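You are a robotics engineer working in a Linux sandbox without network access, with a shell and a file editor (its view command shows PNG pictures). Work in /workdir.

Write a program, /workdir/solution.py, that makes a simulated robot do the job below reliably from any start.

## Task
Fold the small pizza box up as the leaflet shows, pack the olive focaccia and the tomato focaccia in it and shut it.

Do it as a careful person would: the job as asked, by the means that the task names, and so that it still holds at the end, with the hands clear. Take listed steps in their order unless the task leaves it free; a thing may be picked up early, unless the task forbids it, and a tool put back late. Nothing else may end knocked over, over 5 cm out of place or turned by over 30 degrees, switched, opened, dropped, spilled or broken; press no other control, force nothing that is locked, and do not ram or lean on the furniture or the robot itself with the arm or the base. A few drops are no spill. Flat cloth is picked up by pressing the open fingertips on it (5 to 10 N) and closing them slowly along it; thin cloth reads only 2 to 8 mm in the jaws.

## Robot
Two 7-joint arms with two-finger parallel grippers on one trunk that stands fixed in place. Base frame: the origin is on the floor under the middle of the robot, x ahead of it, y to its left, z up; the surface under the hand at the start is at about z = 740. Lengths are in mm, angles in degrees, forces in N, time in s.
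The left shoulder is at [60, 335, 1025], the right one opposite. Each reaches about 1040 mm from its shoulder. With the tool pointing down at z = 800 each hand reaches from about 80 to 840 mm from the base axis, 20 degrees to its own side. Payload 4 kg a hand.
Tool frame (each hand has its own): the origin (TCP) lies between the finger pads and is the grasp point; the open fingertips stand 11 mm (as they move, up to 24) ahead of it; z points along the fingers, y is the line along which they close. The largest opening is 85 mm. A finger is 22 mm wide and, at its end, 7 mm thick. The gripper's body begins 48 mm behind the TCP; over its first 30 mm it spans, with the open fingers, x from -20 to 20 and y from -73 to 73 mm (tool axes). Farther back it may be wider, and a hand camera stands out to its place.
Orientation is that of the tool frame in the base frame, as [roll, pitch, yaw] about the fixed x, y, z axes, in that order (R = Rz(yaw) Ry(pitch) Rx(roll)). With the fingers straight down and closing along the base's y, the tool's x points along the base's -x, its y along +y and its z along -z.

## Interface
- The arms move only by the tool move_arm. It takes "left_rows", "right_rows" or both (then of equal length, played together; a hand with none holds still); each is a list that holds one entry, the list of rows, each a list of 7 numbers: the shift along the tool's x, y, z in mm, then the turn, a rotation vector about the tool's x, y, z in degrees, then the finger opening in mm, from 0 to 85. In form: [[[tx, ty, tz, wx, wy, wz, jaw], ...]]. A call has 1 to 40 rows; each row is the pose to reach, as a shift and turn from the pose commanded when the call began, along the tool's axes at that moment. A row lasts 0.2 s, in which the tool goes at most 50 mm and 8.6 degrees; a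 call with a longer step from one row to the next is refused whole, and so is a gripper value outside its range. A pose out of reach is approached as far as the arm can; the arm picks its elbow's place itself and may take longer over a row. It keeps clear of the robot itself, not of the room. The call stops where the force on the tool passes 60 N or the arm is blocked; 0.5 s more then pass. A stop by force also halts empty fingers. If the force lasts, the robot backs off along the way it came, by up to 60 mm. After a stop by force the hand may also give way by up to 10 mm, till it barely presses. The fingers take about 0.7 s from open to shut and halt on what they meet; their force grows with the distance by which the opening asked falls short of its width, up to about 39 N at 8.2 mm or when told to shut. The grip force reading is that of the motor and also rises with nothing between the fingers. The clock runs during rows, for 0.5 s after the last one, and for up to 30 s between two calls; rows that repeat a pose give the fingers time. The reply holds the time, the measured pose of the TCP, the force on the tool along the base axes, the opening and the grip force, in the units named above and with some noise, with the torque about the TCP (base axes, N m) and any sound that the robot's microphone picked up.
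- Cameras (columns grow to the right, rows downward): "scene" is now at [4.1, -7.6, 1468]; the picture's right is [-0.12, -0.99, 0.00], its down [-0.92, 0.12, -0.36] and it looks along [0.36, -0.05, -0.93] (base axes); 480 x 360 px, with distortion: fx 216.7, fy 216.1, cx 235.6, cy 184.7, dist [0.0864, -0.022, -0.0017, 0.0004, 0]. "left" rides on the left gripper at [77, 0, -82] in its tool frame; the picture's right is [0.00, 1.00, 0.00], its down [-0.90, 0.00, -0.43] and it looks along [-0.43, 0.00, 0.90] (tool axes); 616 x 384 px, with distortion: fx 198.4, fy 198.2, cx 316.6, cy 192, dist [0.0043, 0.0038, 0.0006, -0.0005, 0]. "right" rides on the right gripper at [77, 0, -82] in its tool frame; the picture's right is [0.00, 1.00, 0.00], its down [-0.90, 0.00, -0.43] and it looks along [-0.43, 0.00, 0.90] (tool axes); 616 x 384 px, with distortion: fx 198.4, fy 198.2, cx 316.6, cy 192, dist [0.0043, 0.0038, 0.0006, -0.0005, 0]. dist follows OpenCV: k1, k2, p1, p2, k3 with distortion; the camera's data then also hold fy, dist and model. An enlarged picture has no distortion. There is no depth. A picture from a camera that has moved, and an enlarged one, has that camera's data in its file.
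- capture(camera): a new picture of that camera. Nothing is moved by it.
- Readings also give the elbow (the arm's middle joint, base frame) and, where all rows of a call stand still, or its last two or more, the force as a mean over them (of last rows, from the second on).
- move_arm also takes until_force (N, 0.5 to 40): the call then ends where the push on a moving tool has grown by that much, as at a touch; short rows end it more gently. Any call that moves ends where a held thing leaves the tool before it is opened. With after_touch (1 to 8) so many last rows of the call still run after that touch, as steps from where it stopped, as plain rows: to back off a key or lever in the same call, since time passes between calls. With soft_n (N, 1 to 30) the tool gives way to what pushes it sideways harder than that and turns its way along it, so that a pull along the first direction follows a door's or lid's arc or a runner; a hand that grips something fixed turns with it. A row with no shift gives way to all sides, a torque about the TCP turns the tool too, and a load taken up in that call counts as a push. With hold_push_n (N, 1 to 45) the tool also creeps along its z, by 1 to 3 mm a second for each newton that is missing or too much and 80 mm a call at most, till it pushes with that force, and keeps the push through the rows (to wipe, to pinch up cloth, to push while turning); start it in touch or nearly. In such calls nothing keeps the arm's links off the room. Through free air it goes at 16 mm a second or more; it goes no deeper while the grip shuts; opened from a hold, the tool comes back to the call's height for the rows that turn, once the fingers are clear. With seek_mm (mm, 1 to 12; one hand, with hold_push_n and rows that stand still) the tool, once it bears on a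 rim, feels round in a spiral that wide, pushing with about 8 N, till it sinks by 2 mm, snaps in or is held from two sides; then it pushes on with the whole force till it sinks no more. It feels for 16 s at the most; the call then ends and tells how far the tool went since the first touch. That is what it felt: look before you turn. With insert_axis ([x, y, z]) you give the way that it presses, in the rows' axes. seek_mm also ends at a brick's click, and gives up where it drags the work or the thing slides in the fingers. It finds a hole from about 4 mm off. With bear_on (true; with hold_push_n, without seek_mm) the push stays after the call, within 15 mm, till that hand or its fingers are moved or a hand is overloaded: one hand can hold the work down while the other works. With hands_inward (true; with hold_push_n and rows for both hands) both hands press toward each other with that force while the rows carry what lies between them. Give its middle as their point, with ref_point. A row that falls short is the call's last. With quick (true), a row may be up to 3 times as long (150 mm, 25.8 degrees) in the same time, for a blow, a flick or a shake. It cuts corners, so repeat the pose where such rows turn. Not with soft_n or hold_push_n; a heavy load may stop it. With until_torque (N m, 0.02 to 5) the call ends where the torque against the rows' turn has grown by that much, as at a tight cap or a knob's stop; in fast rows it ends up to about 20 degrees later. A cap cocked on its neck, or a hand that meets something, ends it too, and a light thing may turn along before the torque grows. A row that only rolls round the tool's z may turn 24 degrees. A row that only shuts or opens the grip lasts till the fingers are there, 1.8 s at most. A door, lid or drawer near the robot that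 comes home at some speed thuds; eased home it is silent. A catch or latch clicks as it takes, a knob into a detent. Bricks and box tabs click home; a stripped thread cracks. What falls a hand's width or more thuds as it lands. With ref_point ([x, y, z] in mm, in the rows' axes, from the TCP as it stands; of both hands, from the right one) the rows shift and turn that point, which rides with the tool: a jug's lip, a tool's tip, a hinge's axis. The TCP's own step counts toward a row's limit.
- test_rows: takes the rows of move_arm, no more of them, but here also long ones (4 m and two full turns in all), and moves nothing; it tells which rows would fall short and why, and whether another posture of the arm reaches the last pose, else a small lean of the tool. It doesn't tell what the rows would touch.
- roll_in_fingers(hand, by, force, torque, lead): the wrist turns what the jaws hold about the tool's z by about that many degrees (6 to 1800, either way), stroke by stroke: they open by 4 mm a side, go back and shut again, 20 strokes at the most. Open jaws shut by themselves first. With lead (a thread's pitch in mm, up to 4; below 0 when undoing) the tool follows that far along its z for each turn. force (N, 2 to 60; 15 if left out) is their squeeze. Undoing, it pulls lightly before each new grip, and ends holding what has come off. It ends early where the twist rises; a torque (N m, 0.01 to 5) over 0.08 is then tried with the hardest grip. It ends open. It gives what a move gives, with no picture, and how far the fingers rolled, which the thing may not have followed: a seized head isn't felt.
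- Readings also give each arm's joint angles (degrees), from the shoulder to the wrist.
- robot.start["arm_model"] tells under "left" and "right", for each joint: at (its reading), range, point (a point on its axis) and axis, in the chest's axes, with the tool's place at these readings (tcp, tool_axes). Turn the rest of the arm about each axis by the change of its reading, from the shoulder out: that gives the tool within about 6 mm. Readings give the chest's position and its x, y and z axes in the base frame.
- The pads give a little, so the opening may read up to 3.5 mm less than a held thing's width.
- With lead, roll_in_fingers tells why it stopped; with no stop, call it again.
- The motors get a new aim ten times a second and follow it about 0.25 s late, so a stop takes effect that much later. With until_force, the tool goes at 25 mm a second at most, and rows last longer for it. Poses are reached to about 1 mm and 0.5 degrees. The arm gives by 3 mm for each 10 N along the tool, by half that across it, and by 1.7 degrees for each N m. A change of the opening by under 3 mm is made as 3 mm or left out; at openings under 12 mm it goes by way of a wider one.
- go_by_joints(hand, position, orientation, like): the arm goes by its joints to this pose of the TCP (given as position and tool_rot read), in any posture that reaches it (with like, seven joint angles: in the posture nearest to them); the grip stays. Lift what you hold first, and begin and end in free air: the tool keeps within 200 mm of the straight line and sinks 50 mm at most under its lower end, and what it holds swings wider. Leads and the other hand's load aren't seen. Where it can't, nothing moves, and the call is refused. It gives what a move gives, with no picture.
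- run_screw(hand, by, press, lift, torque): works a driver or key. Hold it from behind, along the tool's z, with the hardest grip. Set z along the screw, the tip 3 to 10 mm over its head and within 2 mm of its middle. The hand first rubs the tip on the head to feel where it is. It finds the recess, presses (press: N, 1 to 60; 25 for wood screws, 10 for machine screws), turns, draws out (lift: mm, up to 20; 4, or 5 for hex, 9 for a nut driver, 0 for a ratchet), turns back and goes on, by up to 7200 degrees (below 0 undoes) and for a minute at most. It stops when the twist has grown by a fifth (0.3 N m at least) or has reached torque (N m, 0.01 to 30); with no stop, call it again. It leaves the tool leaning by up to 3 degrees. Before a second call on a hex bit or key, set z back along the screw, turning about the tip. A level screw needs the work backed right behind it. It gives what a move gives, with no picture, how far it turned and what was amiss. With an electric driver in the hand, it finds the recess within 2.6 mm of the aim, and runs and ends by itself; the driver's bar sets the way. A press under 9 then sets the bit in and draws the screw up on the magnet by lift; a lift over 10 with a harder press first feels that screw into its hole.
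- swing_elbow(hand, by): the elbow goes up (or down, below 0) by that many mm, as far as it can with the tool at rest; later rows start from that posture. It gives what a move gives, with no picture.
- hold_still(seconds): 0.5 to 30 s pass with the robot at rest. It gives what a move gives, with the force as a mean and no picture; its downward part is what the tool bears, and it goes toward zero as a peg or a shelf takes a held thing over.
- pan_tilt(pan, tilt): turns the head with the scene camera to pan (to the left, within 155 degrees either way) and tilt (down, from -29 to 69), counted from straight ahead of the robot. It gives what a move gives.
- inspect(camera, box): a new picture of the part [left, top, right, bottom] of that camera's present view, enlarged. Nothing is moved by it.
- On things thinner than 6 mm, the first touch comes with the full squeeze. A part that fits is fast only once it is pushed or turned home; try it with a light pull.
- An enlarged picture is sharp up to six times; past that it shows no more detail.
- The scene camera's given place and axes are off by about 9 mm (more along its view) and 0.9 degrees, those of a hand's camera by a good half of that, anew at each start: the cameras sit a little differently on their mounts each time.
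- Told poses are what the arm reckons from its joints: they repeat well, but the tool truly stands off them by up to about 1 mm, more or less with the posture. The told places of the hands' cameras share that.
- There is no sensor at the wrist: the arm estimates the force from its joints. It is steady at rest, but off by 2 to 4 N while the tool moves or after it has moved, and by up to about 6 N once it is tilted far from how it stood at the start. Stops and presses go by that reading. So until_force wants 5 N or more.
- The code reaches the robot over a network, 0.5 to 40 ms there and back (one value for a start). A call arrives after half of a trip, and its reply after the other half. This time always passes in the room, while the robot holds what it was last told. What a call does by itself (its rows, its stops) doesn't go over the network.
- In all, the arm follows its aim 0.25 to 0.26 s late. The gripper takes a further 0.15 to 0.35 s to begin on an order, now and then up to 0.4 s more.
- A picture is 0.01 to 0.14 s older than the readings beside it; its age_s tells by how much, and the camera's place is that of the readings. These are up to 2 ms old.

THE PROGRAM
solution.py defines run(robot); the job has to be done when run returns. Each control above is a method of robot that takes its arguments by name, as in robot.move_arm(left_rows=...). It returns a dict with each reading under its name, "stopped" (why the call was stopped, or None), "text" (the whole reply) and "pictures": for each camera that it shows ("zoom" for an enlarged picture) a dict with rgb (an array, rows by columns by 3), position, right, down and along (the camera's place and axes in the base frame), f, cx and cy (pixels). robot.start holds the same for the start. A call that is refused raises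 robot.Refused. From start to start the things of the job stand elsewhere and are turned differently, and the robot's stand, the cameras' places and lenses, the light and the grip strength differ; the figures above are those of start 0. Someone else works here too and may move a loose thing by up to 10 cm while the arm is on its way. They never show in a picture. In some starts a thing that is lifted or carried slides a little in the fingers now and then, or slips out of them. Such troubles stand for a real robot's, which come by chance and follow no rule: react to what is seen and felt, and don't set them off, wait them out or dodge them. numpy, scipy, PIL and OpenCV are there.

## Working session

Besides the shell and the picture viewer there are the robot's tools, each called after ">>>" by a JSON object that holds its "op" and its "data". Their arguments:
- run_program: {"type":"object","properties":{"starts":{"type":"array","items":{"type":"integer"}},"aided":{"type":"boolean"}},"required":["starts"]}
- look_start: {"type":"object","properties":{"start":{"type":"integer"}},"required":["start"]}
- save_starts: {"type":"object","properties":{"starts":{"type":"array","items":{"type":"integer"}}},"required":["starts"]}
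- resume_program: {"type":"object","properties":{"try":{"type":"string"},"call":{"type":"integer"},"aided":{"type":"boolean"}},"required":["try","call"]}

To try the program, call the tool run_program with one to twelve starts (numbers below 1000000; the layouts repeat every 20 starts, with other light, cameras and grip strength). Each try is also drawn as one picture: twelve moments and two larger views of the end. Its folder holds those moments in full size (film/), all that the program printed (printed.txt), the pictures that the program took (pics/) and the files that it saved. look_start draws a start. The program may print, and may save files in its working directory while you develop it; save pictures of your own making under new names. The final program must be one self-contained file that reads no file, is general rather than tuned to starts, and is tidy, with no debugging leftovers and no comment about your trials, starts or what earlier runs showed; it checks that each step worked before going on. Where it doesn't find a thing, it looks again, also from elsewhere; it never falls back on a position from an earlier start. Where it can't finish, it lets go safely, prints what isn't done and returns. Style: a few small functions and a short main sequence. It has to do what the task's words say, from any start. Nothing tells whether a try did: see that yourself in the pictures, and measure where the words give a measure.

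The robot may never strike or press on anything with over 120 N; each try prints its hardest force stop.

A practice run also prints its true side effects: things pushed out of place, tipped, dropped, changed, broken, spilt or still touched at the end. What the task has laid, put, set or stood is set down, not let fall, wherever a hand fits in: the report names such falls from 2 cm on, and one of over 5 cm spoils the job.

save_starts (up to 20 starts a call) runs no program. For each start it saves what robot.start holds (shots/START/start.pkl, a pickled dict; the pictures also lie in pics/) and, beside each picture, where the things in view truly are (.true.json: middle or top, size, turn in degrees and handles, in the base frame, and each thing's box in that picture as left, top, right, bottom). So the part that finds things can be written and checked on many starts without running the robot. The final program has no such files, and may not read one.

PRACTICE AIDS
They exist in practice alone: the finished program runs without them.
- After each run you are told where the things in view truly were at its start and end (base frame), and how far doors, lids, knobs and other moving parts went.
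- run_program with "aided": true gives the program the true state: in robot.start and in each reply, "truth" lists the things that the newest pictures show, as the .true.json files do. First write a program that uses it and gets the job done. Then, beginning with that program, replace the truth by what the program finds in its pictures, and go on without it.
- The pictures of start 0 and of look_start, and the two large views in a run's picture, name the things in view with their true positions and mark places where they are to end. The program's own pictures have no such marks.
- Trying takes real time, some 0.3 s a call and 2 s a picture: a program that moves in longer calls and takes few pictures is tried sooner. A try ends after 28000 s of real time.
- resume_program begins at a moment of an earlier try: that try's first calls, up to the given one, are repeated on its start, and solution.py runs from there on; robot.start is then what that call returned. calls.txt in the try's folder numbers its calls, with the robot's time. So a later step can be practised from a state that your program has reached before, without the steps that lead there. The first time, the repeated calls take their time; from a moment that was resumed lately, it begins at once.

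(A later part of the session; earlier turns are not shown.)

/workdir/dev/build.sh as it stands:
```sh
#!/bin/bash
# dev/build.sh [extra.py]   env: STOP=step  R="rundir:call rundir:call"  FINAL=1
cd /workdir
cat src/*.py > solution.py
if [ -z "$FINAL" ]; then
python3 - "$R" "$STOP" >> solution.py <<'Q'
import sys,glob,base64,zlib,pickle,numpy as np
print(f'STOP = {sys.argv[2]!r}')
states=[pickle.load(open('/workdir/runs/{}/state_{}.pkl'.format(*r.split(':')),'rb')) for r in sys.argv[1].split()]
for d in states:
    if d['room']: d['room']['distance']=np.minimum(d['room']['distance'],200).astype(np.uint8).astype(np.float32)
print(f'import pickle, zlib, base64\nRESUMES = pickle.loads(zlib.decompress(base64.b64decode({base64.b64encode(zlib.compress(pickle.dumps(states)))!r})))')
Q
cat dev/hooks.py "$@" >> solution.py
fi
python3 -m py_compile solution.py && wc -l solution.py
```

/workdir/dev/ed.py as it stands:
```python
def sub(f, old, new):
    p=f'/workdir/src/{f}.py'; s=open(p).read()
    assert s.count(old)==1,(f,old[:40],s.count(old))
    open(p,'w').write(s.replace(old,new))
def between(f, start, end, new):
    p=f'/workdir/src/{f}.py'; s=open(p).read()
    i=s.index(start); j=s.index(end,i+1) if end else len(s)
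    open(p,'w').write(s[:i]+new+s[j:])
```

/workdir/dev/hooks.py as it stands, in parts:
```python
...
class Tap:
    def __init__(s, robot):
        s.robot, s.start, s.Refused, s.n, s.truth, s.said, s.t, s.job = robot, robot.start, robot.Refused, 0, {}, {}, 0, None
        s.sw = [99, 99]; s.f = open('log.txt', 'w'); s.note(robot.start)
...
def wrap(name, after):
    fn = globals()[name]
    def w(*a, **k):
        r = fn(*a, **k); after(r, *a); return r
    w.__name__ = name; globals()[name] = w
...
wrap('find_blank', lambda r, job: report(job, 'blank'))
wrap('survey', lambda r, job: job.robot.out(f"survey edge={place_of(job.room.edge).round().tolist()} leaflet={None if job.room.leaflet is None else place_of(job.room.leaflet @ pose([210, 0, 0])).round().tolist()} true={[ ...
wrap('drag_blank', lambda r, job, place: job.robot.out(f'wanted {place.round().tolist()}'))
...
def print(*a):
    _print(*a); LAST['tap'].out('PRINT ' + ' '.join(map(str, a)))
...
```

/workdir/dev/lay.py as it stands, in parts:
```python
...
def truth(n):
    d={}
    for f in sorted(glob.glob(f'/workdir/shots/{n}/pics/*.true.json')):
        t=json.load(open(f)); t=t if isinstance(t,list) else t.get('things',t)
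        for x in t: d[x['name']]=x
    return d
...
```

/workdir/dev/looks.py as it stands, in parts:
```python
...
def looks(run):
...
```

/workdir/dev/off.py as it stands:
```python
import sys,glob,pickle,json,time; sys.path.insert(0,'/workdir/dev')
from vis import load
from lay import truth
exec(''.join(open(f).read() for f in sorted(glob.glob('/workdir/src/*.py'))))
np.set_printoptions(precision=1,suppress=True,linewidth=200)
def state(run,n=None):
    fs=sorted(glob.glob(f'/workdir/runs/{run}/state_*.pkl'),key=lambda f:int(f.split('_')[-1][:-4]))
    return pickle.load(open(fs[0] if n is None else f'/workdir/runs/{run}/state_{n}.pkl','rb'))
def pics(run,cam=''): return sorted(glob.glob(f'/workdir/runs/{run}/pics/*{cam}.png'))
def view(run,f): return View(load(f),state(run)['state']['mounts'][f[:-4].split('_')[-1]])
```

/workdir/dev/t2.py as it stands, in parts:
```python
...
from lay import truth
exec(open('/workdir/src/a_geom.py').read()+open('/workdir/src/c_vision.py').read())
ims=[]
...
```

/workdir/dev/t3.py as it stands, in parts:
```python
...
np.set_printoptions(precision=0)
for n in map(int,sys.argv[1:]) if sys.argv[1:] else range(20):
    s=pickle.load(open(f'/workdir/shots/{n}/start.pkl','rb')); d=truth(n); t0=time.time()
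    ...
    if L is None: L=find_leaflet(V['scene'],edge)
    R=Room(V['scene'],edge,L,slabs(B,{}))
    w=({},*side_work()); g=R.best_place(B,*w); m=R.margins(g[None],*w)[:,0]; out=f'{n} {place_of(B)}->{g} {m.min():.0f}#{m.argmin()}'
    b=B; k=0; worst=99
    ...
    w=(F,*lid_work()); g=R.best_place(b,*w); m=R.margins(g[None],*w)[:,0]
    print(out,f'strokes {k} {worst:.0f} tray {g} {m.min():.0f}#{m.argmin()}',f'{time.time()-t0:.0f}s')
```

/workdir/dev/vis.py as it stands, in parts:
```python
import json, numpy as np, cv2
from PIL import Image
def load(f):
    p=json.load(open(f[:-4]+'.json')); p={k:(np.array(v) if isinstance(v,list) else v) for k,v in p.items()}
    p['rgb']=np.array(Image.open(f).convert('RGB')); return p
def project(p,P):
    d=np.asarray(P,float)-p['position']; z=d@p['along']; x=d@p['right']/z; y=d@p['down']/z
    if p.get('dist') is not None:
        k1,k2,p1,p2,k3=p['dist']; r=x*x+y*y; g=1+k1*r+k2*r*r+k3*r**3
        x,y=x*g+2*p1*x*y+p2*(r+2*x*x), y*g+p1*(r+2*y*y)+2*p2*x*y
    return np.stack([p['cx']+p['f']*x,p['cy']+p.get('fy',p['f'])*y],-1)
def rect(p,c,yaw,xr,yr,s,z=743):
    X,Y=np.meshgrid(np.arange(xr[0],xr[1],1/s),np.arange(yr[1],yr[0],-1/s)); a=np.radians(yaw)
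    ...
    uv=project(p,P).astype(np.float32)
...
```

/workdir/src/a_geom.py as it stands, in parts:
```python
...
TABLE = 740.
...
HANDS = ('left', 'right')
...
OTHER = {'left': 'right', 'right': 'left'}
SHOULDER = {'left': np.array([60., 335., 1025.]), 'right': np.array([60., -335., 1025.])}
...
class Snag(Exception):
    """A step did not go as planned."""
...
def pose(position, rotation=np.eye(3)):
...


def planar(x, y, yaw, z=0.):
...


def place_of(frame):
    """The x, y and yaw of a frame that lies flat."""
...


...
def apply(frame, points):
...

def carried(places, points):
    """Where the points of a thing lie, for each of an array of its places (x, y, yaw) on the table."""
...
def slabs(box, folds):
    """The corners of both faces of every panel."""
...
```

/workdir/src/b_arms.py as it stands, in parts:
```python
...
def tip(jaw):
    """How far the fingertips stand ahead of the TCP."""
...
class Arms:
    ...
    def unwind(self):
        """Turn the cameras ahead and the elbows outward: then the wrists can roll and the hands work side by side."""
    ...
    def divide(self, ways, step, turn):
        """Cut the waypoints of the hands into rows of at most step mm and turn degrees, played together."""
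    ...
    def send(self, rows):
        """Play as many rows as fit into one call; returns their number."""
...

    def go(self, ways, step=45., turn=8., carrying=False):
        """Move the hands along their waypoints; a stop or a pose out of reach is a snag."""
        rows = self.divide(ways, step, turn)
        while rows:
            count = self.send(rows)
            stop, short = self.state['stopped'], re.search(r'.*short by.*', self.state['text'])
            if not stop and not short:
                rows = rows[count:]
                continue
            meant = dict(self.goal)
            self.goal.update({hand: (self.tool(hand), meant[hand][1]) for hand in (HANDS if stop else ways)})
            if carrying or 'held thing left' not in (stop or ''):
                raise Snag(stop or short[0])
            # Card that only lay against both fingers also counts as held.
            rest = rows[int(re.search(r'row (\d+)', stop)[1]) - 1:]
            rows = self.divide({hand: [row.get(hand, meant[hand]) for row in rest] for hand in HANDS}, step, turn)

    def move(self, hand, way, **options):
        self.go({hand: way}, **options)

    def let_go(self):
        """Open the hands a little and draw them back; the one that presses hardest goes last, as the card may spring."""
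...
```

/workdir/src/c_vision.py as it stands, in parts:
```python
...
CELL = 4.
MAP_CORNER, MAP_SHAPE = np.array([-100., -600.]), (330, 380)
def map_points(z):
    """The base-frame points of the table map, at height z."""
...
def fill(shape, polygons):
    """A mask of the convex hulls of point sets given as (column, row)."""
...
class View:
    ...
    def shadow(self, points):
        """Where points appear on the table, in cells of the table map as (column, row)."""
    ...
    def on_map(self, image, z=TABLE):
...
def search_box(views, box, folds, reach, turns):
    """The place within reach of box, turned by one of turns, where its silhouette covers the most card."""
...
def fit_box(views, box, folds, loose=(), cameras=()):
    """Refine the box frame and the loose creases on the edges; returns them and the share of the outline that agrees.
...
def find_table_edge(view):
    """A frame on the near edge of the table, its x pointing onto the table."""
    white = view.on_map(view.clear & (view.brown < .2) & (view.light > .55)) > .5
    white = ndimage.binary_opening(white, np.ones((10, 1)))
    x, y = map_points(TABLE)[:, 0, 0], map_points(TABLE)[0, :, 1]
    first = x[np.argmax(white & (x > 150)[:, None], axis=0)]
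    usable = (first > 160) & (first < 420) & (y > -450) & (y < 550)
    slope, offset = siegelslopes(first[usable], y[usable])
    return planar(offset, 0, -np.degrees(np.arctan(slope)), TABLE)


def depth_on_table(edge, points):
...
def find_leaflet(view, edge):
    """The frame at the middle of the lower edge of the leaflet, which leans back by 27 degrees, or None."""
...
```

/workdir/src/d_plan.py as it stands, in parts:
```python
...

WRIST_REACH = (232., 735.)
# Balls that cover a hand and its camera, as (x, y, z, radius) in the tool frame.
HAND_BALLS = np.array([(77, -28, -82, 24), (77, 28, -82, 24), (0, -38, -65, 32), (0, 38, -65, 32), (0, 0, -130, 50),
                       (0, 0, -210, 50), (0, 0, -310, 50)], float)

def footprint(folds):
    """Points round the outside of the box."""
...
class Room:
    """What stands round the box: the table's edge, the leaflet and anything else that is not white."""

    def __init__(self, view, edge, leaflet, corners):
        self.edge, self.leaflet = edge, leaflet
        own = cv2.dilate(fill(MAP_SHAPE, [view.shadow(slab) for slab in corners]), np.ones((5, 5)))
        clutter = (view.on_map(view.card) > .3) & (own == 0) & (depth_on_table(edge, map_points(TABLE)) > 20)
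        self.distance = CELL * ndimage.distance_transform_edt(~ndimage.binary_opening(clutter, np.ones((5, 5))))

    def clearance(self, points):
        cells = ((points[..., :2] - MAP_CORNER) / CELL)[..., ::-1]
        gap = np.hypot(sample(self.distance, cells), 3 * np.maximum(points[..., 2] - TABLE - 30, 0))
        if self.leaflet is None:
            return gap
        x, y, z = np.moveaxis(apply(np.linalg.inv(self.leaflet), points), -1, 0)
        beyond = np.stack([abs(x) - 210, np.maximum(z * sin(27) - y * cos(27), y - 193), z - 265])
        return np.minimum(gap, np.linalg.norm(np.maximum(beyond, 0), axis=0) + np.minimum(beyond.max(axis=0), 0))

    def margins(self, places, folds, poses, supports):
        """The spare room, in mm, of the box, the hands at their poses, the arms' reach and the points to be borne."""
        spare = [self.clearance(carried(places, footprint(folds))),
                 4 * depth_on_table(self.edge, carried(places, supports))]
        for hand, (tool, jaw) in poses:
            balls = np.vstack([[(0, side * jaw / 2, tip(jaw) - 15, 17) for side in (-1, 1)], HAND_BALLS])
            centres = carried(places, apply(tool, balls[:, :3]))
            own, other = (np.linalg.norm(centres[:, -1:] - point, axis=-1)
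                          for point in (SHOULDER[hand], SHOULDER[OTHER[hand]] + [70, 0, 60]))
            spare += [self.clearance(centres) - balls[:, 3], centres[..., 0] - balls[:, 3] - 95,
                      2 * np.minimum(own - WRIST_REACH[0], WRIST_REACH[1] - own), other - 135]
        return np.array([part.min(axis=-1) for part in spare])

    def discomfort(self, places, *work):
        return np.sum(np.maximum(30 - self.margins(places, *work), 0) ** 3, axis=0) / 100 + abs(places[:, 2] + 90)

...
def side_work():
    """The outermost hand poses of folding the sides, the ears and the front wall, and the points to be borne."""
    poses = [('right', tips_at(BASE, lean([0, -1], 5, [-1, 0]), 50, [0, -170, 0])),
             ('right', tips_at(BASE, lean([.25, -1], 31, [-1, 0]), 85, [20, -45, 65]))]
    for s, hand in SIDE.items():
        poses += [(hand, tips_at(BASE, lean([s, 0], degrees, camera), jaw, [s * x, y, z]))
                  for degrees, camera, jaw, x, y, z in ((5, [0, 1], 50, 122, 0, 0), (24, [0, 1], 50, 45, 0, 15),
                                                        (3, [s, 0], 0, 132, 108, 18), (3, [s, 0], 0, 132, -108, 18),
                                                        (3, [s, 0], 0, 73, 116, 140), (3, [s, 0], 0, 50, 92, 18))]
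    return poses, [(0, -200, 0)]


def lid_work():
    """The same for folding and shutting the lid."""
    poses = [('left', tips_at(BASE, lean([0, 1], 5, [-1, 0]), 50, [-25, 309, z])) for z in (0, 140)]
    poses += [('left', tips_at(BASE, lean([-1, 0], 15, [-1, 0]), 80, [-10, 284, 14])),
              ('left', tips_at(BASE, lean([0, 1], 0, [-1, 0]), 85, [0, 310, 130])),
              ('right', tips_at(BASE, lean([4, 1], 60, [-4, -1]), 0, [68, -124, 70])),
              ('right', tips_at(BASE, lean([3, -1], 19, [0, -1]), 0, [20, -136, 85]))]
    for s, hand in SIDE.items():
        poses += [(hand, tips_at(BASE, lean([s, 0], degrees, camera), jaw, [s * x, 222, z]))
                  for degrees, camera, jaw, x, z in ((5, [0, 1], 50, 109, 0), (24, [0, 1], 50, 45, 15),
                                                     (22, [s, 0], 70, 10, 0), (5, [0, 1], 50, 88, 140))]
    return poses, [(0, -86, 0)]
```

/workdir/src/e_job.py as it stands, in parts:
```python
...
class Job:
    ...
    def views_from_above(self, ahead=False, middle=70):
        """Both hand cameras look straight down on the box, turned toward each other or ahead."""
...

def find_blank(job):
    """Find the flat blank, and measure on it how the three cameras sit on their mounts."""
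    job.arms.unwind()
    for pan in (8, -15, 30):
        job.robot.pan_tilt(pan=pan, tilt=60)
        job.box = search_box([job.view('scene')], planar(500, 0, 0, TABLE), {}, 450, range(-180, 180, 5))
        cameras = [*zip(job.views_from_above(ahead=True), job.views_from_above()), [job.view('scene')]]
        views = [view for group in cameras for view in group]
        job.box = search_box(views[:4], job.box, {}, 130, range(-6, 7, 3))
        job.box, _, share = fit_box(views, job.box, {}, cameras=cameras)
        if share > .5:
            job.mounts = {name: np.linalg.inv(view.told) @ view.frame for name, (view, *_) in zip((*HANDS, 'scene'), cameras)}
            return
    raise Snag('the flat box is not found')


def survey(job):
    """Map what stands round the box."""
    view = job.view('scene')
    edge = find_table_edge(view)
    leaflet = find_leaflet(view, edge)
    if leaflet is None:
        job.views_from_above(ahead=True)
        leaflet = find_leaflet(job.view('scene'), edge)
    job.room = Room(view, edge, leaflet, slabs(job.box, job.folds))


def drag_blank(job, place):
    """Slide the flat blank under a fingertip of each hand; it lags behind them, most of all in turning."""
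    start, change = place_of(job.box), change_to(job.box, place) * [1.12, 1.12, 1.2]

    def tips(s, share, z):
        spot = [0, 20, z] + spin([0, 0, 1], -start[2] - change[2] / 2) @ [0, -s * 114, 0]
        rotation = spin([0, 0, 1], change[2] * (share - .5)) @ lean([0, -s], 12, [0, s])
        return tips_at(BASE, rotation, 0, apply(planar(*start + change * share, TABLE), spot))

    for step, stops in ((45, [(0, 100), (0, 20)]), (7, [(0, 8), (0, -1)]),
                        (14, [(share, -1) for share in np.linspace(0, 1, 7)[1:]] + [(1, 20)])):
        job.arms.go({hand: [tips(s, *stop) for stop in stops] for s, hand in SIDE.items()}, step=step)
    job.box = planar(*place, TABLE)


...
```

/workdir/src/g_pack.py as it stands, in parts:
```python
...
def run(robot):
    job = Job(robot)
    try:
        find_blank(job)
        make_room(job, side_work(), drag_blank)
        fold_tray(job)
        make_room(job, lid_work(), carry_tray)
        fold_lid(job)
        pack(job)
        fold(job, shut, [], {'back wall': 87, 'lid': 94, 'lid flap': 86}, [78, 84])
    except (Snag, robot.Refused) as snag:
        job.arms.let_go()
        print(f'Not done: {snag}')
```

```bash
cd /workdir && python3 - <<'E'
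exec(open('dev/ed.py').read())
between('d_plan','    def margins','    def discomfort','''    def margins(self, places, folds, poses, support):
        """The spare room, in mm, of the box, of the point that the table must bear and of the arms at their poses."""
        spare = [self.clearance(carried(places, footprint(folds))),
                 4 * depth_on_table(self.edge, carried(places, [support]))]
        for hand, (tool, jaw) in poses:
            balls = np.vstack([[(0, side * jaw / 2, tip(jaw) - 15, 17) for side in (-1, 1)], HAND_BALLS])
            centres = carried(places, apply(tool, balls[:, :3]))
            own, other = (np.linalg.norm(centres[:, -1:] - point, axis=-1)
                          for point in (SHOULDER[hand], SHOULDER[OTHER[hand]] + [70, 0, 60]))
            from_edge = np.hypot(depth_on_table(self.edge, centres[:, :2]), centres[:, :2, 2] - TABLE - 15)
            spare += [self.clearance(centres) - balls[:, 3], centres[..., 0] - balls[:, 3] - 95, 4 * (from_edge - 10),
                      2 * np.minimum(own - WRIST_REACH[0], WRIST_REACH[1] - own), other - 135]
        return np.array([part.min(axis=-1) for part in spare])

''')
sub('d_plan','return poses, [(0, -200, 0)]','return poses, (0, -135, 0)')
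sub('d_plan','return poses, [(0, -86, 0)]','return poses, (0, -86, 0)')
sub('d_plan','50, [0, -170, 0]','50, [0, -164, 0]')
sub('d_plan','and the points to be borne','and the point to be borne')
s=open('dev/t3.py').read()
s=s.replace("out=f'{n} {place_of(B)}->{g} {m.min():.0f}#{m.argmin()}'","out=f'{n} {place_of(B)}->{g} {show(m)} over={depth_on_table(edge,carried(g,[(0,-185,0)]))[0]:.0f}'").replace("{m.min():.0f}#{m.argmin()}',f","{show(m)}',f")
s=s.replace("for n in map","def show(m): return ' '.join(f'{m[i]:.0f}'+(['box','sup'][i] if i<2 else f'{\"CTERO\"[(i-2)%5]}{(i-2)//5}') for i in np.argsort(m)[:3] if m[i]<24)\nfor n in map")
open('dev/t3.py','w').write(s)
E
python3 dev/t3.py; grep -h survey runs/047_start*/log.txt | cut -c1-60
```

```text
0 [ 488.  165. -106.]->[436 136 -82]  over=33 strokes 1 40 tray [396 136 -90]  2s
1 [505. 125. -94.]->[484 104 -82]  over=-25 strokes 1 26 tray [412  56 -78] 10sup 18C6 18R1 2s
2 [379. 156. -54.]->[428 152 -90]  over=23 strokes 2 30 tray [396 152 -90]  2s
3 [375. 198.  -9.]->[436 192 -90]  over=27 strokes 7 10 tray [396 152 -90]  2s
4 [426. 148.  -4.]->[436 136 -90]  over=-21 strokes 4 23 tray [396 136 -90]  2s
5 [478. 104. -86.]->[444 120 -90]  over=-13 strokes 1 40 tray [388 120 -90]  2s
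6 [ 436.  308. -108.]->[ 516  216 -102] 7box 8C8 13R12 over=115 strokes 2 6 tray [372 224 -90]  2s
7 [410. 213. -69.]->[444 224 -90]  over=38 strokes 3 -4 tray [404 192 -90]  3s
8 [519. 169. -92.]->[492 168 -90]  over=31 strokes 1 52 tray [404 168 -90]  2s
9 [506. 232. -94.]->[ 476  256 -102] 21R12 24C10 over=-27 strokes 1 26 tray [ 412  264 -102] 13C10 22sup 23R13 2s
10 [ 488.  189. -127.]->[492 128 -90]  over=27 strokes 1 32 tray [388 104 -90]  2s
11 [509. 209. -79.]->[484 168 -90]  over=29 strokes 1 25 tray [404 168 -90]  2s
12 [ 529.  177. -107.]->[492 176 -90]  over=-13 strokes 1 48 tray [412 120 -82]  2s
13 [439. 176.  20.]->[436 120 -90]  over=-25 strokes 4 27 tray [396 136 -90]  2s
14 [ 485.  204. -117.]->[484 176 -90]  over=31 strokes 1 30 tray [396 136 -90]  2s
15 [ 504.   73. -122.]->[444  40 -90]  over=-21 strokes 1 46 tray [372  64 -90]  2s
16 [490. 310. -87.]->[460 272 -98] 2R12 5C8 8box over=61 strokes 1 -0 tray [372 280 -98] 19box 21T5 23C6 2s
17 [546. 177. -91.]->[484 176 -90]  over=31 strokes 1 47 tray [396 160 -90]  2s
18 [ 393.  232. -137.]->[436 208 -90]  over=27 strokes 2 28 tray [404 168 -90]  2s
19 [536. 211. -89.]->[500 160 -90]  over=44 strokes 1 42 tray [404 168 -90]  2s
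survey edge=[220.0,0.0,0.0] leaflet=[537.0,346.0,-93.0] true
survey edge=[224.0,0.0,0.0] leaflet=[533.0,346.0,-93.0] true
survey edge=[272.0,0.0,0.0] leaflet=[774.0,211.0,-84.0] true
survey edge=[272.0,0.0,0.0] leaflet=[785.0,205.0,-81.0] true
survey edge=[272.0,0.0,0.0] leaflet=[565.0,290.0,-93.0] true
survey edge=[272.0,0.0,0.0] leaflet=[565.0,290.0,-93.0] true
survey edge=[220.0,0.0,0.0] leaflet=[604.0,450.0,-90.0] true
survey edge=[220.0,0.0,0.0] leaflet=[615.0,450.0,-87.0] true
survey edge=[220.0,0.0,0.0] leaflet=[540.0,474.0,-90.0] true
survey edge=[224.0,0.0,0.0] leaflet=[536.0,466.0,-90.0] true
survey edge=[224.0,0.0,0.0] leaflet=None true=[]
survey edge=[224.0,0.0,0.0] leaflet=None true=[]
survey edge=[320.0,0.0,0.0] leaflet=[675.0,394.0,-87.0] true
```

```bash
cd /workdir && cat > /tmp/a.py <<'E'
exec(open('/workdir/dev/off.py').read()); exec(open('/workdir/dev/looks.py').read())
for r in ['047_start%d'%k for k in (0,13,15,16,6,7,9)]:
    out=r[4:]
    for f in pics(r)[3:9]+[f for f in pics(r,'scene')][3:4]:
        try: out+=f" {f[-12:-4].split('_')[-1][0]}{place_of(find_table_edge(view(r,f)))[[0,2]]}"
        except Exception as e: out+=' X'
    print(out)
print({k:(v['centre'],v['yaw']) for k,v in truth(7).items() if 'centre' in v and ('leaf' in k or 'board' in k)})
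fs=pics('047_start7','scene')
cv2.imwrite('/tmp/m.png',np.hstack([cv2.imread(f) for f in (fs[0],fs[3],fs[4])]))
E
python3 /tmp/a.py
```

```text
start0 s[220.   0.] l[272.   0.] r[330.8   4.1] l[228.   0.] r[228.   0.] s[220.   0.] s[220.   0.]
start13 s[272.   0.] l[276.   0.] r[272.   0.] l[276.   0.] r[276.   0.] s[272.   0.] s[272.   0.]
start15 s[272.   0.] l[303.8  -5. ] r[330.4   5.7] l[280.   0.] r[276.   0.] s[272.   0.] s[272.   0.]
start16 s[220.   0.] l[308.   0.] r[310.3  -5.1] l[224.   0.] r[224.   0.] s[220.   0.] s[220.   0.]
start6 s[220.   0.] l[229.4  -2.9] r[244.   0.] l[228.   0.] r[228.   0.] s[220.   0.] s[220.   0.]
start7 s[224.   0.] l[228.   0.] r[256.2  -1.6] l[210.8  -2.9] r[232.   0.] s[224.   0.] s[224.   0.]
start9 s[320.   0.] l[328.   0.] r[348.   0.] l[328.   0.] r[357.8   7. ] s[320.   0.] s[320.   0.]
{'focaccia board': ([512.0, -45.0, 744.0], -90.0)}
```

View /tmp/m.png

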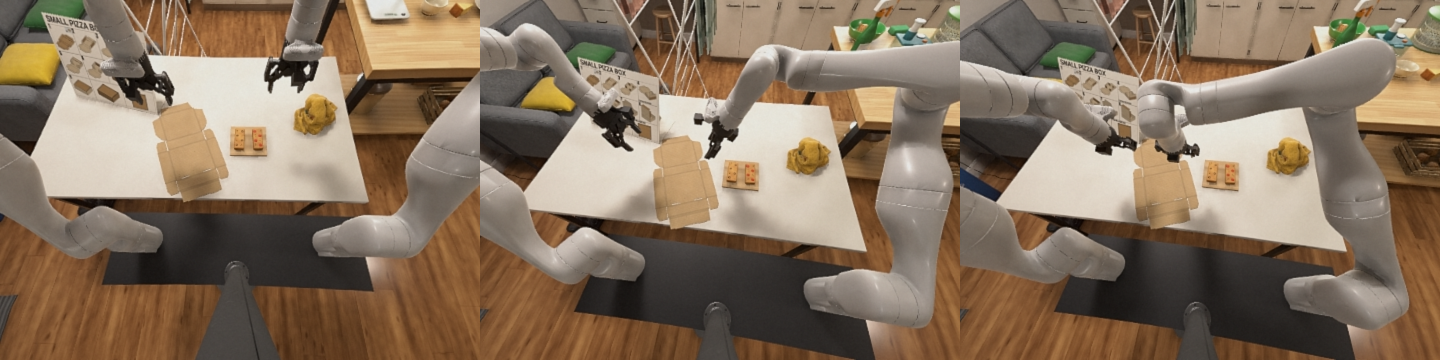

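```bash
cd /workdir && cat > /tmp/a.py <<'E'
exec(open('/workdir/dev/off.py').read()); exec(open('/workdir/dev/looks.py').read())
np.set_printoptions(precision=0)
for r in ['047_start%d'%k for k in (0,13,15,16,6,7,9)]+['045_start3','043_start18','043_start8']:
    out=r[4:]; edge=find_table_edge(view(r,pics(r,'scene')[2]))
    for f in pics(r,'left')[1:3]+pics(r,'right')[1:3]+pics(r,'scene')[1:3]:
        L=find_leaflet(view(r,f),edge)
        out+=f" {f[-12:-4].split('_')[-1][0]}{None if L is None else place_of(L@pose([210,0,0]))}"
    d=truth(int(r.split('start')[1])); print(out,[place_of(planar(*t['centre'][:2], t['yaw']) @ pose([210, -96.5, 0])) for n, t in d.items() if 'leaflet' in n])
fs=pics('047_start7','left')
cv2.imwrite('/tmp/m.png',np.hstack([cv2.imread(f) for f in (fs[1],fs[2])]))
E
python3 /tmp/a.py
```

```text
start0 l[529. 338. -93.] lNone rNone rNone s[537. 346. -93.] s[537. 346. -93.] []
start13 lNone l[774. 211. -84.] rNone rNone s[774. 211. -84.] s[774. 211. -84.] []
start15 l[565. 282. -93.] lNone rNone rNone s[565. 290. -93.] s[565. 290. -93.] []
start16 l[604. 442. -90.] lNone rNone rNone s[604. 450. -90.] s[604. 450. -90.] [array([613., 448., -89.])]
start6 l[532. 458. -90.] lNone r[ 531. -167.  -63.] rNone s[540. 474. -90.] s[540. 474. -90.] [array([531., 462., -91.])]
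start7 lNone lNone rNone rNone s[ 652.  399. -102.] sNone []
start9 l[667. 378. -87.] lNone rNone rNone s[675. 394. -87.] s[675. 394. -87.] [array([673., 384., -85.])]
start3 lNone lNone rNone rNone s[626. 355. -96.] s[615. 365. -99.] [array([619., 358., -97.])]
start18 l[634. 355. -84.] lNone rNone rNone s[642. 371. -84.] s[634. 363. -84.] []
start8 l[614. 371. -84.] lNone rNone rNone s[625. 381. -81.] s[625. 381. -81.] []
```

View /tmp/m.png

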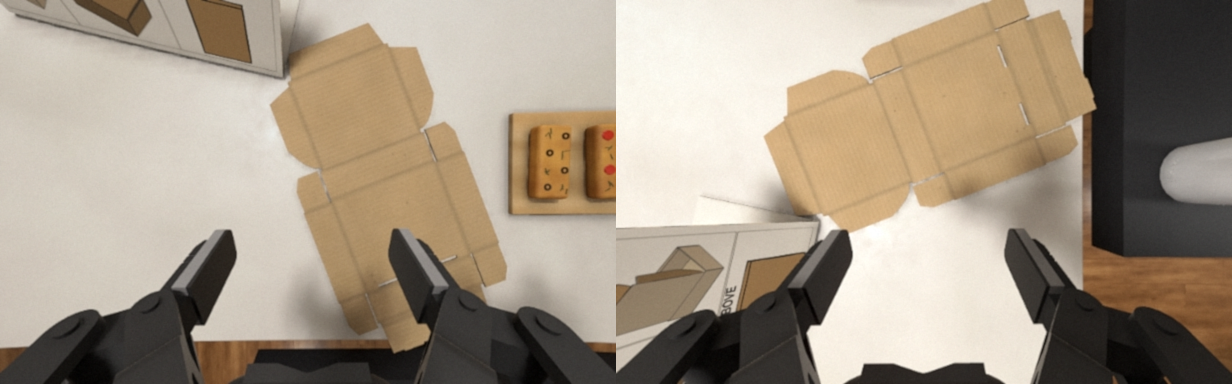

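```bash
cd /workdir && python3 - <<'E'
exec(open('dev/ed.py').read())
sub('d_plan','''        spare = [self.clearance(carried(places, footprint(folds))),
                 4 * depth_on_table(self.edge, carried(places, [support]))]
''','''        outline = carried(places, footprint(folds))
        spare = [self.clearance(outline), 4 * depth_on_table(self.edge, carried(places, [support])),
                 np.maximum(4 * depth_on_table(self.edge, outline), OVERHANG)]
''')
sub('d_plan','''WRIST_REACH = (232., 735.)
''','''WRIST_REACH = (232., 735.)
# Card that juts over the edge of the table is seen less well, which counts like a gap this narrow.
OVERHANG = 14.
''')
sub('c_vision','''    """A frame on the near edge of the table, its x pointing onto the table."""''','''    """A frame on the near edge of the table, its x pointing onto the table; the white front of the top adds a cell."""''')
sub('c_vision','return planar(offset, 0,','return planar(offset + CELL, 0,')
between('e_job','def find_blank','def drag_blank','''def find_blank(job):
    """Find the flat blank, and measure on it how the three cameras sit on their mounts; returns the views taken."""
    job.arms.unwind()
    for pan in (8, -15, 30):
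        job.robot.pan_tilt(pan=pan, tilt=60)
        overview = job.view('scene')
        job.box = search_box([overview], planar(500, 0, 0, TABLE), {}, 450, range(-180, 180, 5))
        cameras = [*zip(job.views_from_above(ahead=True), job.views_from_above()), [job.view('scene')]]
        views = [view for group in cameras for view in group]
        job.box = search_box(views[:4], job.box, {}, 130, range(-6, 7, 3))
        job.box, _, share = fit_box(views, job.box, {}, cameras=cameras)
        if share > .5:
            for name, (view, *_) in zip((*HANDS, 'scene'), cameras):
                job.mounts[name] = np.linalg.inv(view.told) @ view.frame
            overview.frame = overview.told @ job.mounts['scene']
            return [overview, *cameras[2], *cameras[0]]
    raise Snag('the flat box is not found')


def survey(job, views):
    """Find the edge of the table and, in the first of the views that shows it, the leaflet."""
    edge = find_table_edge(views[0])
    leaflets = (find_leaflet(view, edge) for view in views)
    job.room = Room(edge, next((frame for frame in leaflets if frame is not None), None))


''')
between('d_plan','    def __init__(self, view, edge','    def clearance','''    def __init__(self, edge, leaflet):
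        self.edge, self.leaflet, self.distance = edge, leaflet, None

    def map_clutter(self, view, corners):
        own = cv2.dilate(fill(MAP_SHAPE, [view.shadow(slab) for slab in corners]), np.ones((5, 5)))
        clutter = (view.on_map(view.card) > .3) & (own == 0) & (depth_on_table(self.edge, map_points(TABLE)) > 20)
        self.distance = CELL * ndimage.distance_transform_edt(~ndimage.binary_opening(clutter, np.ones((5, 5))))

''')
sub('e_job','''    survey(job)
    for _ in range(16):''','''    job.room.map_clutter(job.view('scene'), slabs(job.box, job.folds))
    for _ in range(16):''')
sub('g_pack','        find_blank(job)\n','        survey(job, find_blank(job))\n')
s=open('dev/t3.py').read()
s=s.replace("R=Room(V['scene'],edge,L,slabs(B,{}))","R=Room(edge,L); R.map_clutter(V['scene'],slabs(B,{}))").replace("['box','sup'][i] if i<2","['box','sup','over'][i] if i<3").replace("(i-2)","(i-3)")
open('dev/t3.py','w').write(s)
s=open('dev/hooks.py').read()
s=s.replace("wrap('survey', lambda r, job:","wrap('survey', lambda r, job, views:")
open('dev/hooks.py','w').write(s)
s=open('dev/build.sh').read()
s=s.replace("if d['room']: d","if d['room'] and d['room']['distance'] is not None: d")
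open('dev/build.sh','w').write(s)
E
python3 dev/t3.py
```

```text
0 [ 488.  165. -106.]->[436 136 -82]  over=29 strokes 1 40 tray [388 120 -90]  2s
1 [505. 125. -94.]->[492  72 -82] 14over over=-21 strokes 1 43 tray [420  64 -78] 7R1 14over 17C6 1s
2 [379. 156. -54.]->[436 152 -90]  over=27 strokes 2 27 tray [404 168 -90]  2s
3 [375. 198.  -9.]->[436 192 -90]  over=23 strokes 10 12 tray [396 152 -90]  2s
4 [426. 148.  -4.]->[484 112 -94] 23C8 over=23 strokes 4 22 tray [396 136 -90]  2s
5 [478. 104. -86.]->[484 120 -90]  over=23 strokes 1 39 tray [396 136 -90]  1s
6 [ 436.  308. -108.]->[ 516  216 -102] 7box 8C8 13R12 over=111 strokes 2 6 tray [372 224 -90]  2s
7 [410. 213. -69.]->[444 224 -90]  over=34 strokes 3 -9 tray [404 184 -90] 23C10 24C6 2s
8 [519. 169. -92.]->[492 168 -90]  over=27 strokes 1 52 tray [404 168 -90]  1s
9 [506. 232. -94.]->[ 484  248 -102] 14over 16C10 20R12 over=-23 strokes 1 25 tray [ 420  264 -102] 11R13 12R1 14C10 1s
10 [ 488.  189. -127.]->[492 128 -90]  over=23 strokes 1 32 tray [388 104 -90]  2s
11 [509. 209. -79.]->[484 160 -90]  over=25 strokes 1 17 tray [404 168 -90]  1s
12 [ 529.  177. -107.]->[532 128 -90]  over=23 strokes 1 74 tray [420  88 -78] 14over 18R1 2s
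13 [439. 176.  20.]->[540  72 -94]  over=75 strokes 6 22 tray [388 104 -90]  2s
14 [ 485.  204. -117.]->[484 168 -90]  over=27 strokes 1 30 tray [388 128 -90]  2s
15 [ 504.   73. -122.]->[572   8 -94]  over=103 strokes 1 35 tray [380  48 -86]  2s
16 [490. 310. -87.]->[460 272 -98] 2R12 5C8 8box over=57 strokes 1 -0 tray [372 280 -98] 19box 21T5 2s
17 [546. 177. -91.]->[492 168 -90]  over=35 strokes 1 49 tray [396 152 -90]  2s
18 [ 393.  232. -137.]->[436 208 -90]  over=23 strokes 2 27 tray [404 176 -90]  2s
19 [536. 211. -89.]->[500 160 -90]  over=40 strokes 1 42 tray [404 168 -90]  2s
```

```bash
cd /workdir && grep -h "short by" runs/04[357]_start*/printed.txt | sort | uniq -c | sort -rn | cut -c1-250 | head -12
```

```text
      3 fold_front: right hand out of reach, approached as far as the arm can: row 1 (row 1: the arm would meet the other arm; short by 5.0 mm and 6.0 degrees)
      1 shut: right hand out of reach, approached as far as the arm can: row 8 (row 8: the arm would meet the other arm; short by 7.0 mm and 9.0 degrees)
      1 shut: right hand out of reach, approached as far as the arm can: row 5 (row 5: the arm would meet the other arm; short by 7.0 mm and 10.0 degrees)
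      1 shut: right hand out of reach, approached as far as the arm can: row 5 (row 5: joint 4 at its end (1 is at the shoulder); short by 17.0 mm and 0.0 degrees)
      1 shut: right hand out of reach, approached as far as the arm can: row 4 (row 4: joint 4 at its end (1 is at the shoulder); short by 9.0 mm and 0.0 degrees)
      1 shut: right hand out of reach, approached as far as the arm can: row 4 (row 4: joint 4 at its end (1 is at the shoulder); short by 6.0 mm and 0.0 degrees)
      1 shut: right hand out of reach, approached as far as the arm can: row 4 (row 4: joint 4 at its end (1 is at the shoulder); short by 22.0 mm and 0.0 degrees)
      1 shut: right hand out of reach, approached as far as the arm can: row 4 (row 4: joint 4 at its end (1 is at the shoulder); short by 11.0 mm and 0.0 degrees)
      1 shut: right hand out of reach, approached as far as the arm can: row 2 (row 2: joint 4 at its end (1 is at the shoulder); short by 16.0 mm and 0.0 degrees)
      1 shut: right hand out of reach, approached as far as the arm can: row 2 (row 2: joint 4 at its end (1 is at the shoulder); short by 15.0 mm and 0.0 degrees)
      1 fold_front: right hand out of reach, approached as far as the arm can: row 5 (row 5: the arm would meet the other arm; short by 8.0 mm and 0.0 degrees)
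      1 fold_front: right hand out of reach, approached as far as the arm can: row 3 (row 3: the arm would meet the other arm; short by 5.0 mm and 0.0 degrees)
```

```bash
cd /workdir && python3 - <<'E'
exec(open('dev/ed.py').read())
between('b_arms','    def go(self, ways','    def move(self','''    def go(self, ways, step=45., turn=8., carrying=False):
        """Move the hands along their waypoints; a stop or a pose well out of reach is a snag."""
        rows, hitches = self.divide(ways, step, turn), 0
        while rows:
            count = self.send(rows)
            stop, short = self.state['stopped'], re.search(r'.*row (\\d+):.*short by ([\\d.]+).*', self.state['text'])
            if not stop and not short:
                rows = rows[count:]
                continue
            meant, hitches = dict(self.goal), hitches + 1
            self.goal.update({hand: (self.tool(hand), meant[hand][1]) for hand in (HANDS if stop else ways)})
            # Card that only lay against both fingers also counts as a held thing.
            if stop and 'held thing left' in stop and not carrying and hitches < 6:
                rest = rows[int(re.search(r'row (\\d+)', stop)[1]) - 1:]
            elif not stop and float(short[2]) < 12 and hitches < 4:
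                rest = rows[int(short[1]):]
            else:
                raise Snag(stop or short[0])
            rows = self.divide({hand: [row.get(hand, meant[hand]) for row in rest] for hand in HANDS}, step, turn)

''')
sub('d_plan','''            own, other = (np.linalg.norm(centres[:, -1:] - point, axis=-1)
                          for point in (SHOULDER[hand], SHOULDER[OTHER[hand]] + [70, 0, 60]))
''','''            own, other = (np.linalg.norm(centres[:, -1:] - SHOULDER[side], axis=-1) for side in (hand, OTHER[hand]))
''')
sub('d_plan','other - 135]','other - 160]')
sub('d_plan','[-25, 309, z])) for z in (0, 140)]','[-25, 309, z])) for z in (0, 120)]')
sub('d_plan','(3, [s, 0], 0, 73, 116, 140)','(3, [s, 0], 0, 73, 116, 120)')
sub('d_plan','(5, [0, 1], 50, 88, 140)','(5, [0, 1], 50, 88, 120)')
E
python3 dev/t3.py 1 6 9 16 12 7 | cut -c1-200; dev/build.sh
```

```text
1 [505. 125. -94.]->[492  72 -82] 14over over=-21 [492.  72. -82.] strokes 1 43 tray [420  64 -78] 14over 17R1 17C6 2s
6 [ 436.  308. -108.]->[396 272 -86] 9O0 14over 18R5 over=-13 [396. 272. -86.] strokes 1 37 tray [372 232 -90]  1s
9 [506. 232. -94.]->[ 484  256 -102] 14over 19R12 24C10 over=-23 [ 484.  256. -102.] strokes 1 26 tray [ 420  264 -102] 14C10 14over 21R13 1s
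16 [490. 310. -87.]->[428 296 -98] 14C10 20O1 20R12 over=25 [464. 284. -92.] [440. 296. -95.] [428. 296. -98.] strokes 3 -3 tray [372 288 -98] 20C6 21T5 2s
12 [ 529.  177. -107.]->[532 136 -90]  over=23 [532. 136. -90.] strokes 1 75 tray [420  88 -78] 14over 2s
7 [410. 213. -69.]->[436 224 -90]  over=26 [388. 188. -75.] [424. 212. -87.] [436. 224. -90.] strokes 3 -10 tray [412 184 -90] 22C6 2s
1254 solution.py
```

>>> {"op": "run_program", "data": {"starts": [21,22,24,26,29,30,32,35,36,37], "aided": true}}

```text
start 21: the program ran to its end; ended at 309 s after 160 calls; force stops 0; side effects: none; picture: runs/048_start21/film.png
truly, at the start (base frame, mm): small pizza box middle [502.0, 124.0, 741.0], turned -93.0 degrees; olive focaccia middle [619.0, -170.0, 758.0], turned -163.0 degrees; small pizza box inside top [504.0, 124.0, 743.0], turned -93.0 degrees; tomato focaccia middle [540.0, -198.0, 758.0], turned -159.0 degrees; small pizza box left side middle [509.0, 238.0, 741.0], turned to 0.0 degrees (shut 90.0, open 0.0); small pizza box left front ear middle [402.0, 244.0, 741.0], turned to -0.0 degrees (shut 90.0, open 0.0); small pizza box left back ear middle [615.0, 231.0, 741.0], turned to 0.0 degrees (shut 90.0, open 0.0); small pizza box front wall middle [396.0, 131.0, 741.0], turned to -0.0 degrees (shut 90.0, open 0.0); small pizza box wall top middle [368.0, 132.0, 741.0], turned to -0.0 degrees (shut 90.0, open 0.0); small pizza box back wall middle [608.0, 118.0, 741.0], turned to -0.0 degrees (shut 90.0, open 0.0); small pizza box inner wall middle [341.0, 134.0, 741.0], turned to -0.0 degrees (shut 90.0, open 0.0); focaccia board middle [579.0, -184.0, 744.0], turned -161.0 degrees; small pizza box right side middle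 [496.0, 11.0, 741.0], turned to 0.0 degrees (shut 90.0, open 0.0); small pizza box left lid wing middle [719.0, 215.0, 741.0], turned to 0.0 degrees (shut 90.0, open 0.0); small pizza box right front ear middle [388.0, 17.0, 741.0], turned to -0.0 degrees (shut 90.0, open 0.0); small pizza box lid middle [709.0, 112.0, 741.0], turned to 0.0 degrees (shut 90.0, open 0.0)
truly, at the end (base frame, mm): small pizza box middle [496.0, 109.0, 742.0], turned -83.0 degrees; olive focaccia middle [619.0, -170.0, 758.0], turned -163.0 degrees; small pizza box inside top [498.0, 109.0, 743.0], turned -83.0 degrees; tomato focaccia middle [540.0, -198.0, 758.0], turned -159.0 degrees; small pizza box left back ear middle [574.0, 186.0, 770.0], turned to 72.3 degrees (shut 90.0, open 0.0); small pizza box right side middle [508.0, 17.0, 766.0], turned to 80.6 degrees (shut 90.0, open 0.0); small pizza box right back ear middle [590.0, 53.0, 770.0], turned to 73.3 degrees (shut 90.0, open 0.0); small pizza box left side middle [485.0, 202.0, 766.0], turned to 79.9 degrees (shut 90.0, open 0.0); small pizza box right front ear middle [418.0, 34.0, 770.0], turned to 72.0 degrees (shut 90.0, open 0.0); focaccia board middle [579.0, -184.0, 744.0], turned -161.0 degrees; small pizza box left lid wing middle [693.0, 237.0, 742.0], turned to 0.0 degrees (shut 90.0, open 0.0); small pizza box left front ear middle [403.0, 164.0, 771.0], turned to 74.2 degrees (shut 90.0, open 0.0); small pizza box back wall middle [602.0, 122.0, 742.0], turned to -0.0 degrees (shut 90.0, open 0.0); small pizza box right lid wing middle [718.0, 31.0, 742.0], turned to 0.0 degrees (shut 90.0, open 0.0); pizza box leaflet middle [727.0, 513.0, 873.0], turned -105.0 degrees; small pizza box lid middle [702.0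, 134.0, 741.0], turned to -0.0 degrees (shut 90.0, open 0.0)
truly, parts that move: small pizza box left side turns from 90 (shut) to 0 (open) degrees: 0 at the start, 0 to 147.4 on the way, 79.9 at the end; small pizza box left front ear turns from 90 (shut) to 0 (open) degrees: -0 at the start, -34.3 to 147.4 on the way, 74.2 at the end; small pizza box left back ear turns from 90 (shut) to 0 (open) degrees: 0 at the start, -34.2 to 144.4 on the way, 72.3 at the end; small pizza box front wall turns from 90 (shut) to 0 (open) degrees: -0 at the start, -0 to 3 on the way, 0.9 at the end; small pizza box wall top turns from 90 (shut) to 0 (open) degrees: -0 at the start, -0.4 to 1.4 on the way, 1.3 at the end; small pizza box back wall turns from 90 (shut) to 0 (open) degrees: -0 at the start, -0 to 0.1 on the way, -0 at the end; small pizza box inner wall turns from 90 (shut) to 0 (open) degrees: -0 at the start, -0.1 to 1.4 on the way, 0.9 at the end; small pizza box right side turns from 90 (shut) to 0 (open) degrees: 0 at the start, 0 to 148.9 on the way, 80.6 at the end
curl_front: the edge of the inner wall slipped off the finger
curl_front: the edge of the inner wall slipped off the finger
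curl_front: the edge of the inner wall slipped off the finger
curl_front: the edge of the inner wall slipped off the finger
Not done: curl_front did not take

start 22: the program ran to its end; ended at 632 s after 338 calls; force stops 0; side effects: none; picture: runs/048_start22/film.png
truly, at the start (base frame, mm): small pizza box middle [379.0, 154.0, 741.0], turned -54.0 degrees; olive focaccia middle [432.0, -182.0, 758.0], turned 35.0 degrees; small pizza box inside top [381.0, 155.0, 743.0], turned -54.0 degrees; tomato focaccia middle [500.0, -132.0, 758.0], turned 39.0 degrees; small pizza box lid middle [547.0, 277.0, 741.0], turned to 0.0 degrees (shut 90.0, open 0.0); small pizza box lid flap middle [624.0, 334.0, 741.0], turned to 0.0 degrees (shut 90.0, open 0.0); small pizza box left lid wing middle [488.0, 362.0, 741.0], turned to 0.0 degrees (shut 90.0, open 0.0); small pizza box back wall middle [465.0, 217.0, 741.0], turned to -0.0 degrees (shut 90.0, open 0.0); small pizza box right lid wing middle [610.0, 195.0, 741.0], turned to 0.0 degrees (shut 90.0, open 0.0); small pizza box left back ear middle [398.0, 308.0, 741.0], turned to 0.0 degrees (shut 90.0, open 0.0); small pizza box right back ear middle [532.0, 125.0, 741.0], turned to 0.0 degrees (shut 90.0, open 0.0); pizza box leaflet middle [766.0, 486.0, 873.0], turned -69.0 degrees; focaccia board middle [466.0, -157.0, 744.0], turned 37.0 degrees; small pizza box left side middle [312.0, 246.0, 741.0], turned to 0.0 degrees (shut 90.0, open 0.0); small pizza box right side middle [446.0, 63.0, 741.0], turned to 0.0 degrees (shut 90.0, open 0.0); small pizza box right front ear middle [360.0, -1.0, 741.0], turned to -0.0 degrees (shut 90.0, open 0.0)
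truly, at the end (base frame, mm): small pizza box middle [392.0, 137.0, 741.0], turned -89.0 degrees; small pizza box inside top [394.0, 137.0, 743.0], turned -89.0 degrees; small pizza box right lid wing middle [398.0, 56.0, 768.0], turned to 99.1 degrees (shut 90.0, open 0.0); small pizza box right side middle [394.0, 48.0, 766.0], turned to 89.7 degrees (shut 90.0, open 0.0); small pizza box left lid wing middle [394.0, 219.0, 768.0], turned to 99.5 degrees (shut 90.0, open 0.0); small pizza box left side middle [390.0, 226.0, 766.0], turned to 89.6 degrees (shut 90.0, open 0.0); small pizza box lid middle [398.0, 137.0, 787.0], turned to 94.3 degrees (shut 90.0, open 0.0); small pizza box back wall middle [474.0, 139.0, 766.0], turned to 88.1 degrees (shut 90.0, open 0.0); focaccia board middle [466.0, -157.0, 744.0], turned 37.0 degrees; small pizza box wall top middle [313.0, 135.0, 791.0], turned to 88.4 degrees (shut 90.0, open 0.0); small pizza box lid flap middle [321.0, 135.0, 764.0], turned to 85.5 degrees (shut 90.0, open 0.0); small pizza box inner wall middle [317.0, 135.0, 767.0], turned to 90.8 degrees (shut 90.0, open 0.0); small pizza box front wall middle [310.0, 135.0, 766.0], turned to 89.4 degrees (shut 90.0, open 0.0); pizza box leaflet middle [766.0, 486.0, 873.0], turned -69.0 degrees
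truly, parts that move: small pizza box lid turns from 90 (shut) to 0 (open) degrees: 0 at the start, -0.5 to 94.3 on the way, 94.3 at the end; small pizza box lid flap turns from 90 (shut) to 0 (open) degrees: 0 at the start, 0 to 113.3 on the way, 85.5 at the end; small pizza box left lid wing turns from 90 (shut) to 0 (open) degrees: 0 at the start, 0 to 172 on the way, 99.5 at the end; small pizza box back wall turns from 90 (shut) to 0 (open) degrees: -0 at the start, -1.5 to 90.7 on the way, 88.1 at the end; small pizza box right lid wing turns from 90 (shut) to 0 (open) degrees: 0 at the start, 0 to 172 on the way, 99.1 at the end; small pizza box left back ear turns from 90 (shut) to 0 (open) degrees: 0 at the start, -35 to 172 on the way, 90 at the end; small pizza box right back ear turns from 90 (shut) to 0 (open) degrees: 0 at the start, -34.1 to 171.2 on the way, 91.3 at the end; small pizza box left side turns from 90 (shut) to 0 (open) degrees: 0 at the start, 0 to 147.6 on the way, 89.6 at the end

start 24: the program ran to its end; ended at 709 s after 401 calls; force stops 0; side effects: none; picture: runs/048_start24/film.png
truly, at the start (base frame, mm): small pizza box middle [423.0, 143.0, 741.0], turned -4.0 degrees; olive focaccia middle [572.0, -169.0, 758.0], turned 166.0 degrees; small pizza box inside top [424.0, 145.0, 743.0], turned -4.0 degrees; tomato focaccia middle [490.0, -151.0, 758.0], turned 170.0 degrees; small pizza box right back ear middle [543.0, 242.0, 741.0], turned to 0.0 degrees (shut 90.0, open 0.0); focaccia board middle [531.0, -160.0, 744.0], turned 168.0 degrees; small pizza box right lid wing middle [540.0, 347.0, 741.0], turned to 0.0 degrees (shut 90.0, open 0.0); small pizza box back wall middle [430.0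, 249.0, 741.0], turned to -0.0 degrees (shut 90.0, open 0.0); small pizza box right side middle [537.0, 136.0, 741.0], turned to 0.0 degrees (shut 90.0, open 0.0); small pizza box lid middle [436.0, 350.0, 741.0], turned to 0.0 degrees (shut 90.0, open 0.0); small pizza box inner wall middle [413.0, -18.0, 741.0], turned to -0.0 degrees (shut 90.0, open 0.0); small pizza box right front ear middle [530.0, 29.0, 741.0], turned to -0.0 degrees (shut 90.0, open 0.0); small pizza box lid flap middle [442.0, 446.0, 741.0], turned to 0.0 degrees (shut 90.0, open 0.0); small pizza box wall top middle [415.0, 9.0, 741.0], turned to -0.0 degrees (shut 90.0, open 0.0); small pizza box left back ear middle [317.0, 256.0, 741.0], turned to 0.0 degrees (shut 90.0, open 0.0); small pizza box left lid wing middle [333.0, 360.0, 741.0], turned to 0.0 degrees (shut 90.0, open 0.0)
truly, at the end (base frame, mm): small pizza box middle [390.0, 139.0, 741.0], turned -88.0 degrees; small pizza box inside top [392.0, 139.0, 743.0], turned -88.0 degrees; small pizza box right lid wing middle [398.0, 58.0, 768.0], turned to 99.0 degrees (shut 90.0, open 0.0); small pizza box left lid wing middle [392.0, 221.0, 768.0], turned to 99.0 degrees (shut 90.0, open 0.0); small pizza box right side middle [394.0, 50.0, 766.0], turned to 89.7 degrees (shut 90.0, open 0.0); small pizza box left side middle [387.0, 228.0, 766.0], turned to 89.7 degrees (shut 90.0, open 0.0); small pizza box lid middle [397.0, 139.0, 787.0], turned to 94.8 degrees (shut 90.0, open 0.0); small pizza box back wall middle [473.0, 142.0, 766.0], turned to 87.6 degrees (shut 90.0, open 0.0); small pizza box wall top middle [312.0, 136.0, 791.0], turned to 87.2 degrees (shut 90.0, open 0.0); focaccia board middle [531.0, -160.0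, 744.0], turned 168.0 degrees; small pizza box lid flap middle [320.0, 136.0, 764.0], turned to 84.8 degrees (shut 90.0, open 0.0); small pizza box inner wall middle [316.0, 136.0, 767.0], turned to 92.0 degrees (shut 90.0, open 0.0); small pizza box front wall middle [309.0, 136.0, 766.0], turned to 89.4 degrees (shut 90.0, open 0.0); pizza box leaflet middle [793.0, 477.0, 873.0], turned -76.0 degrees
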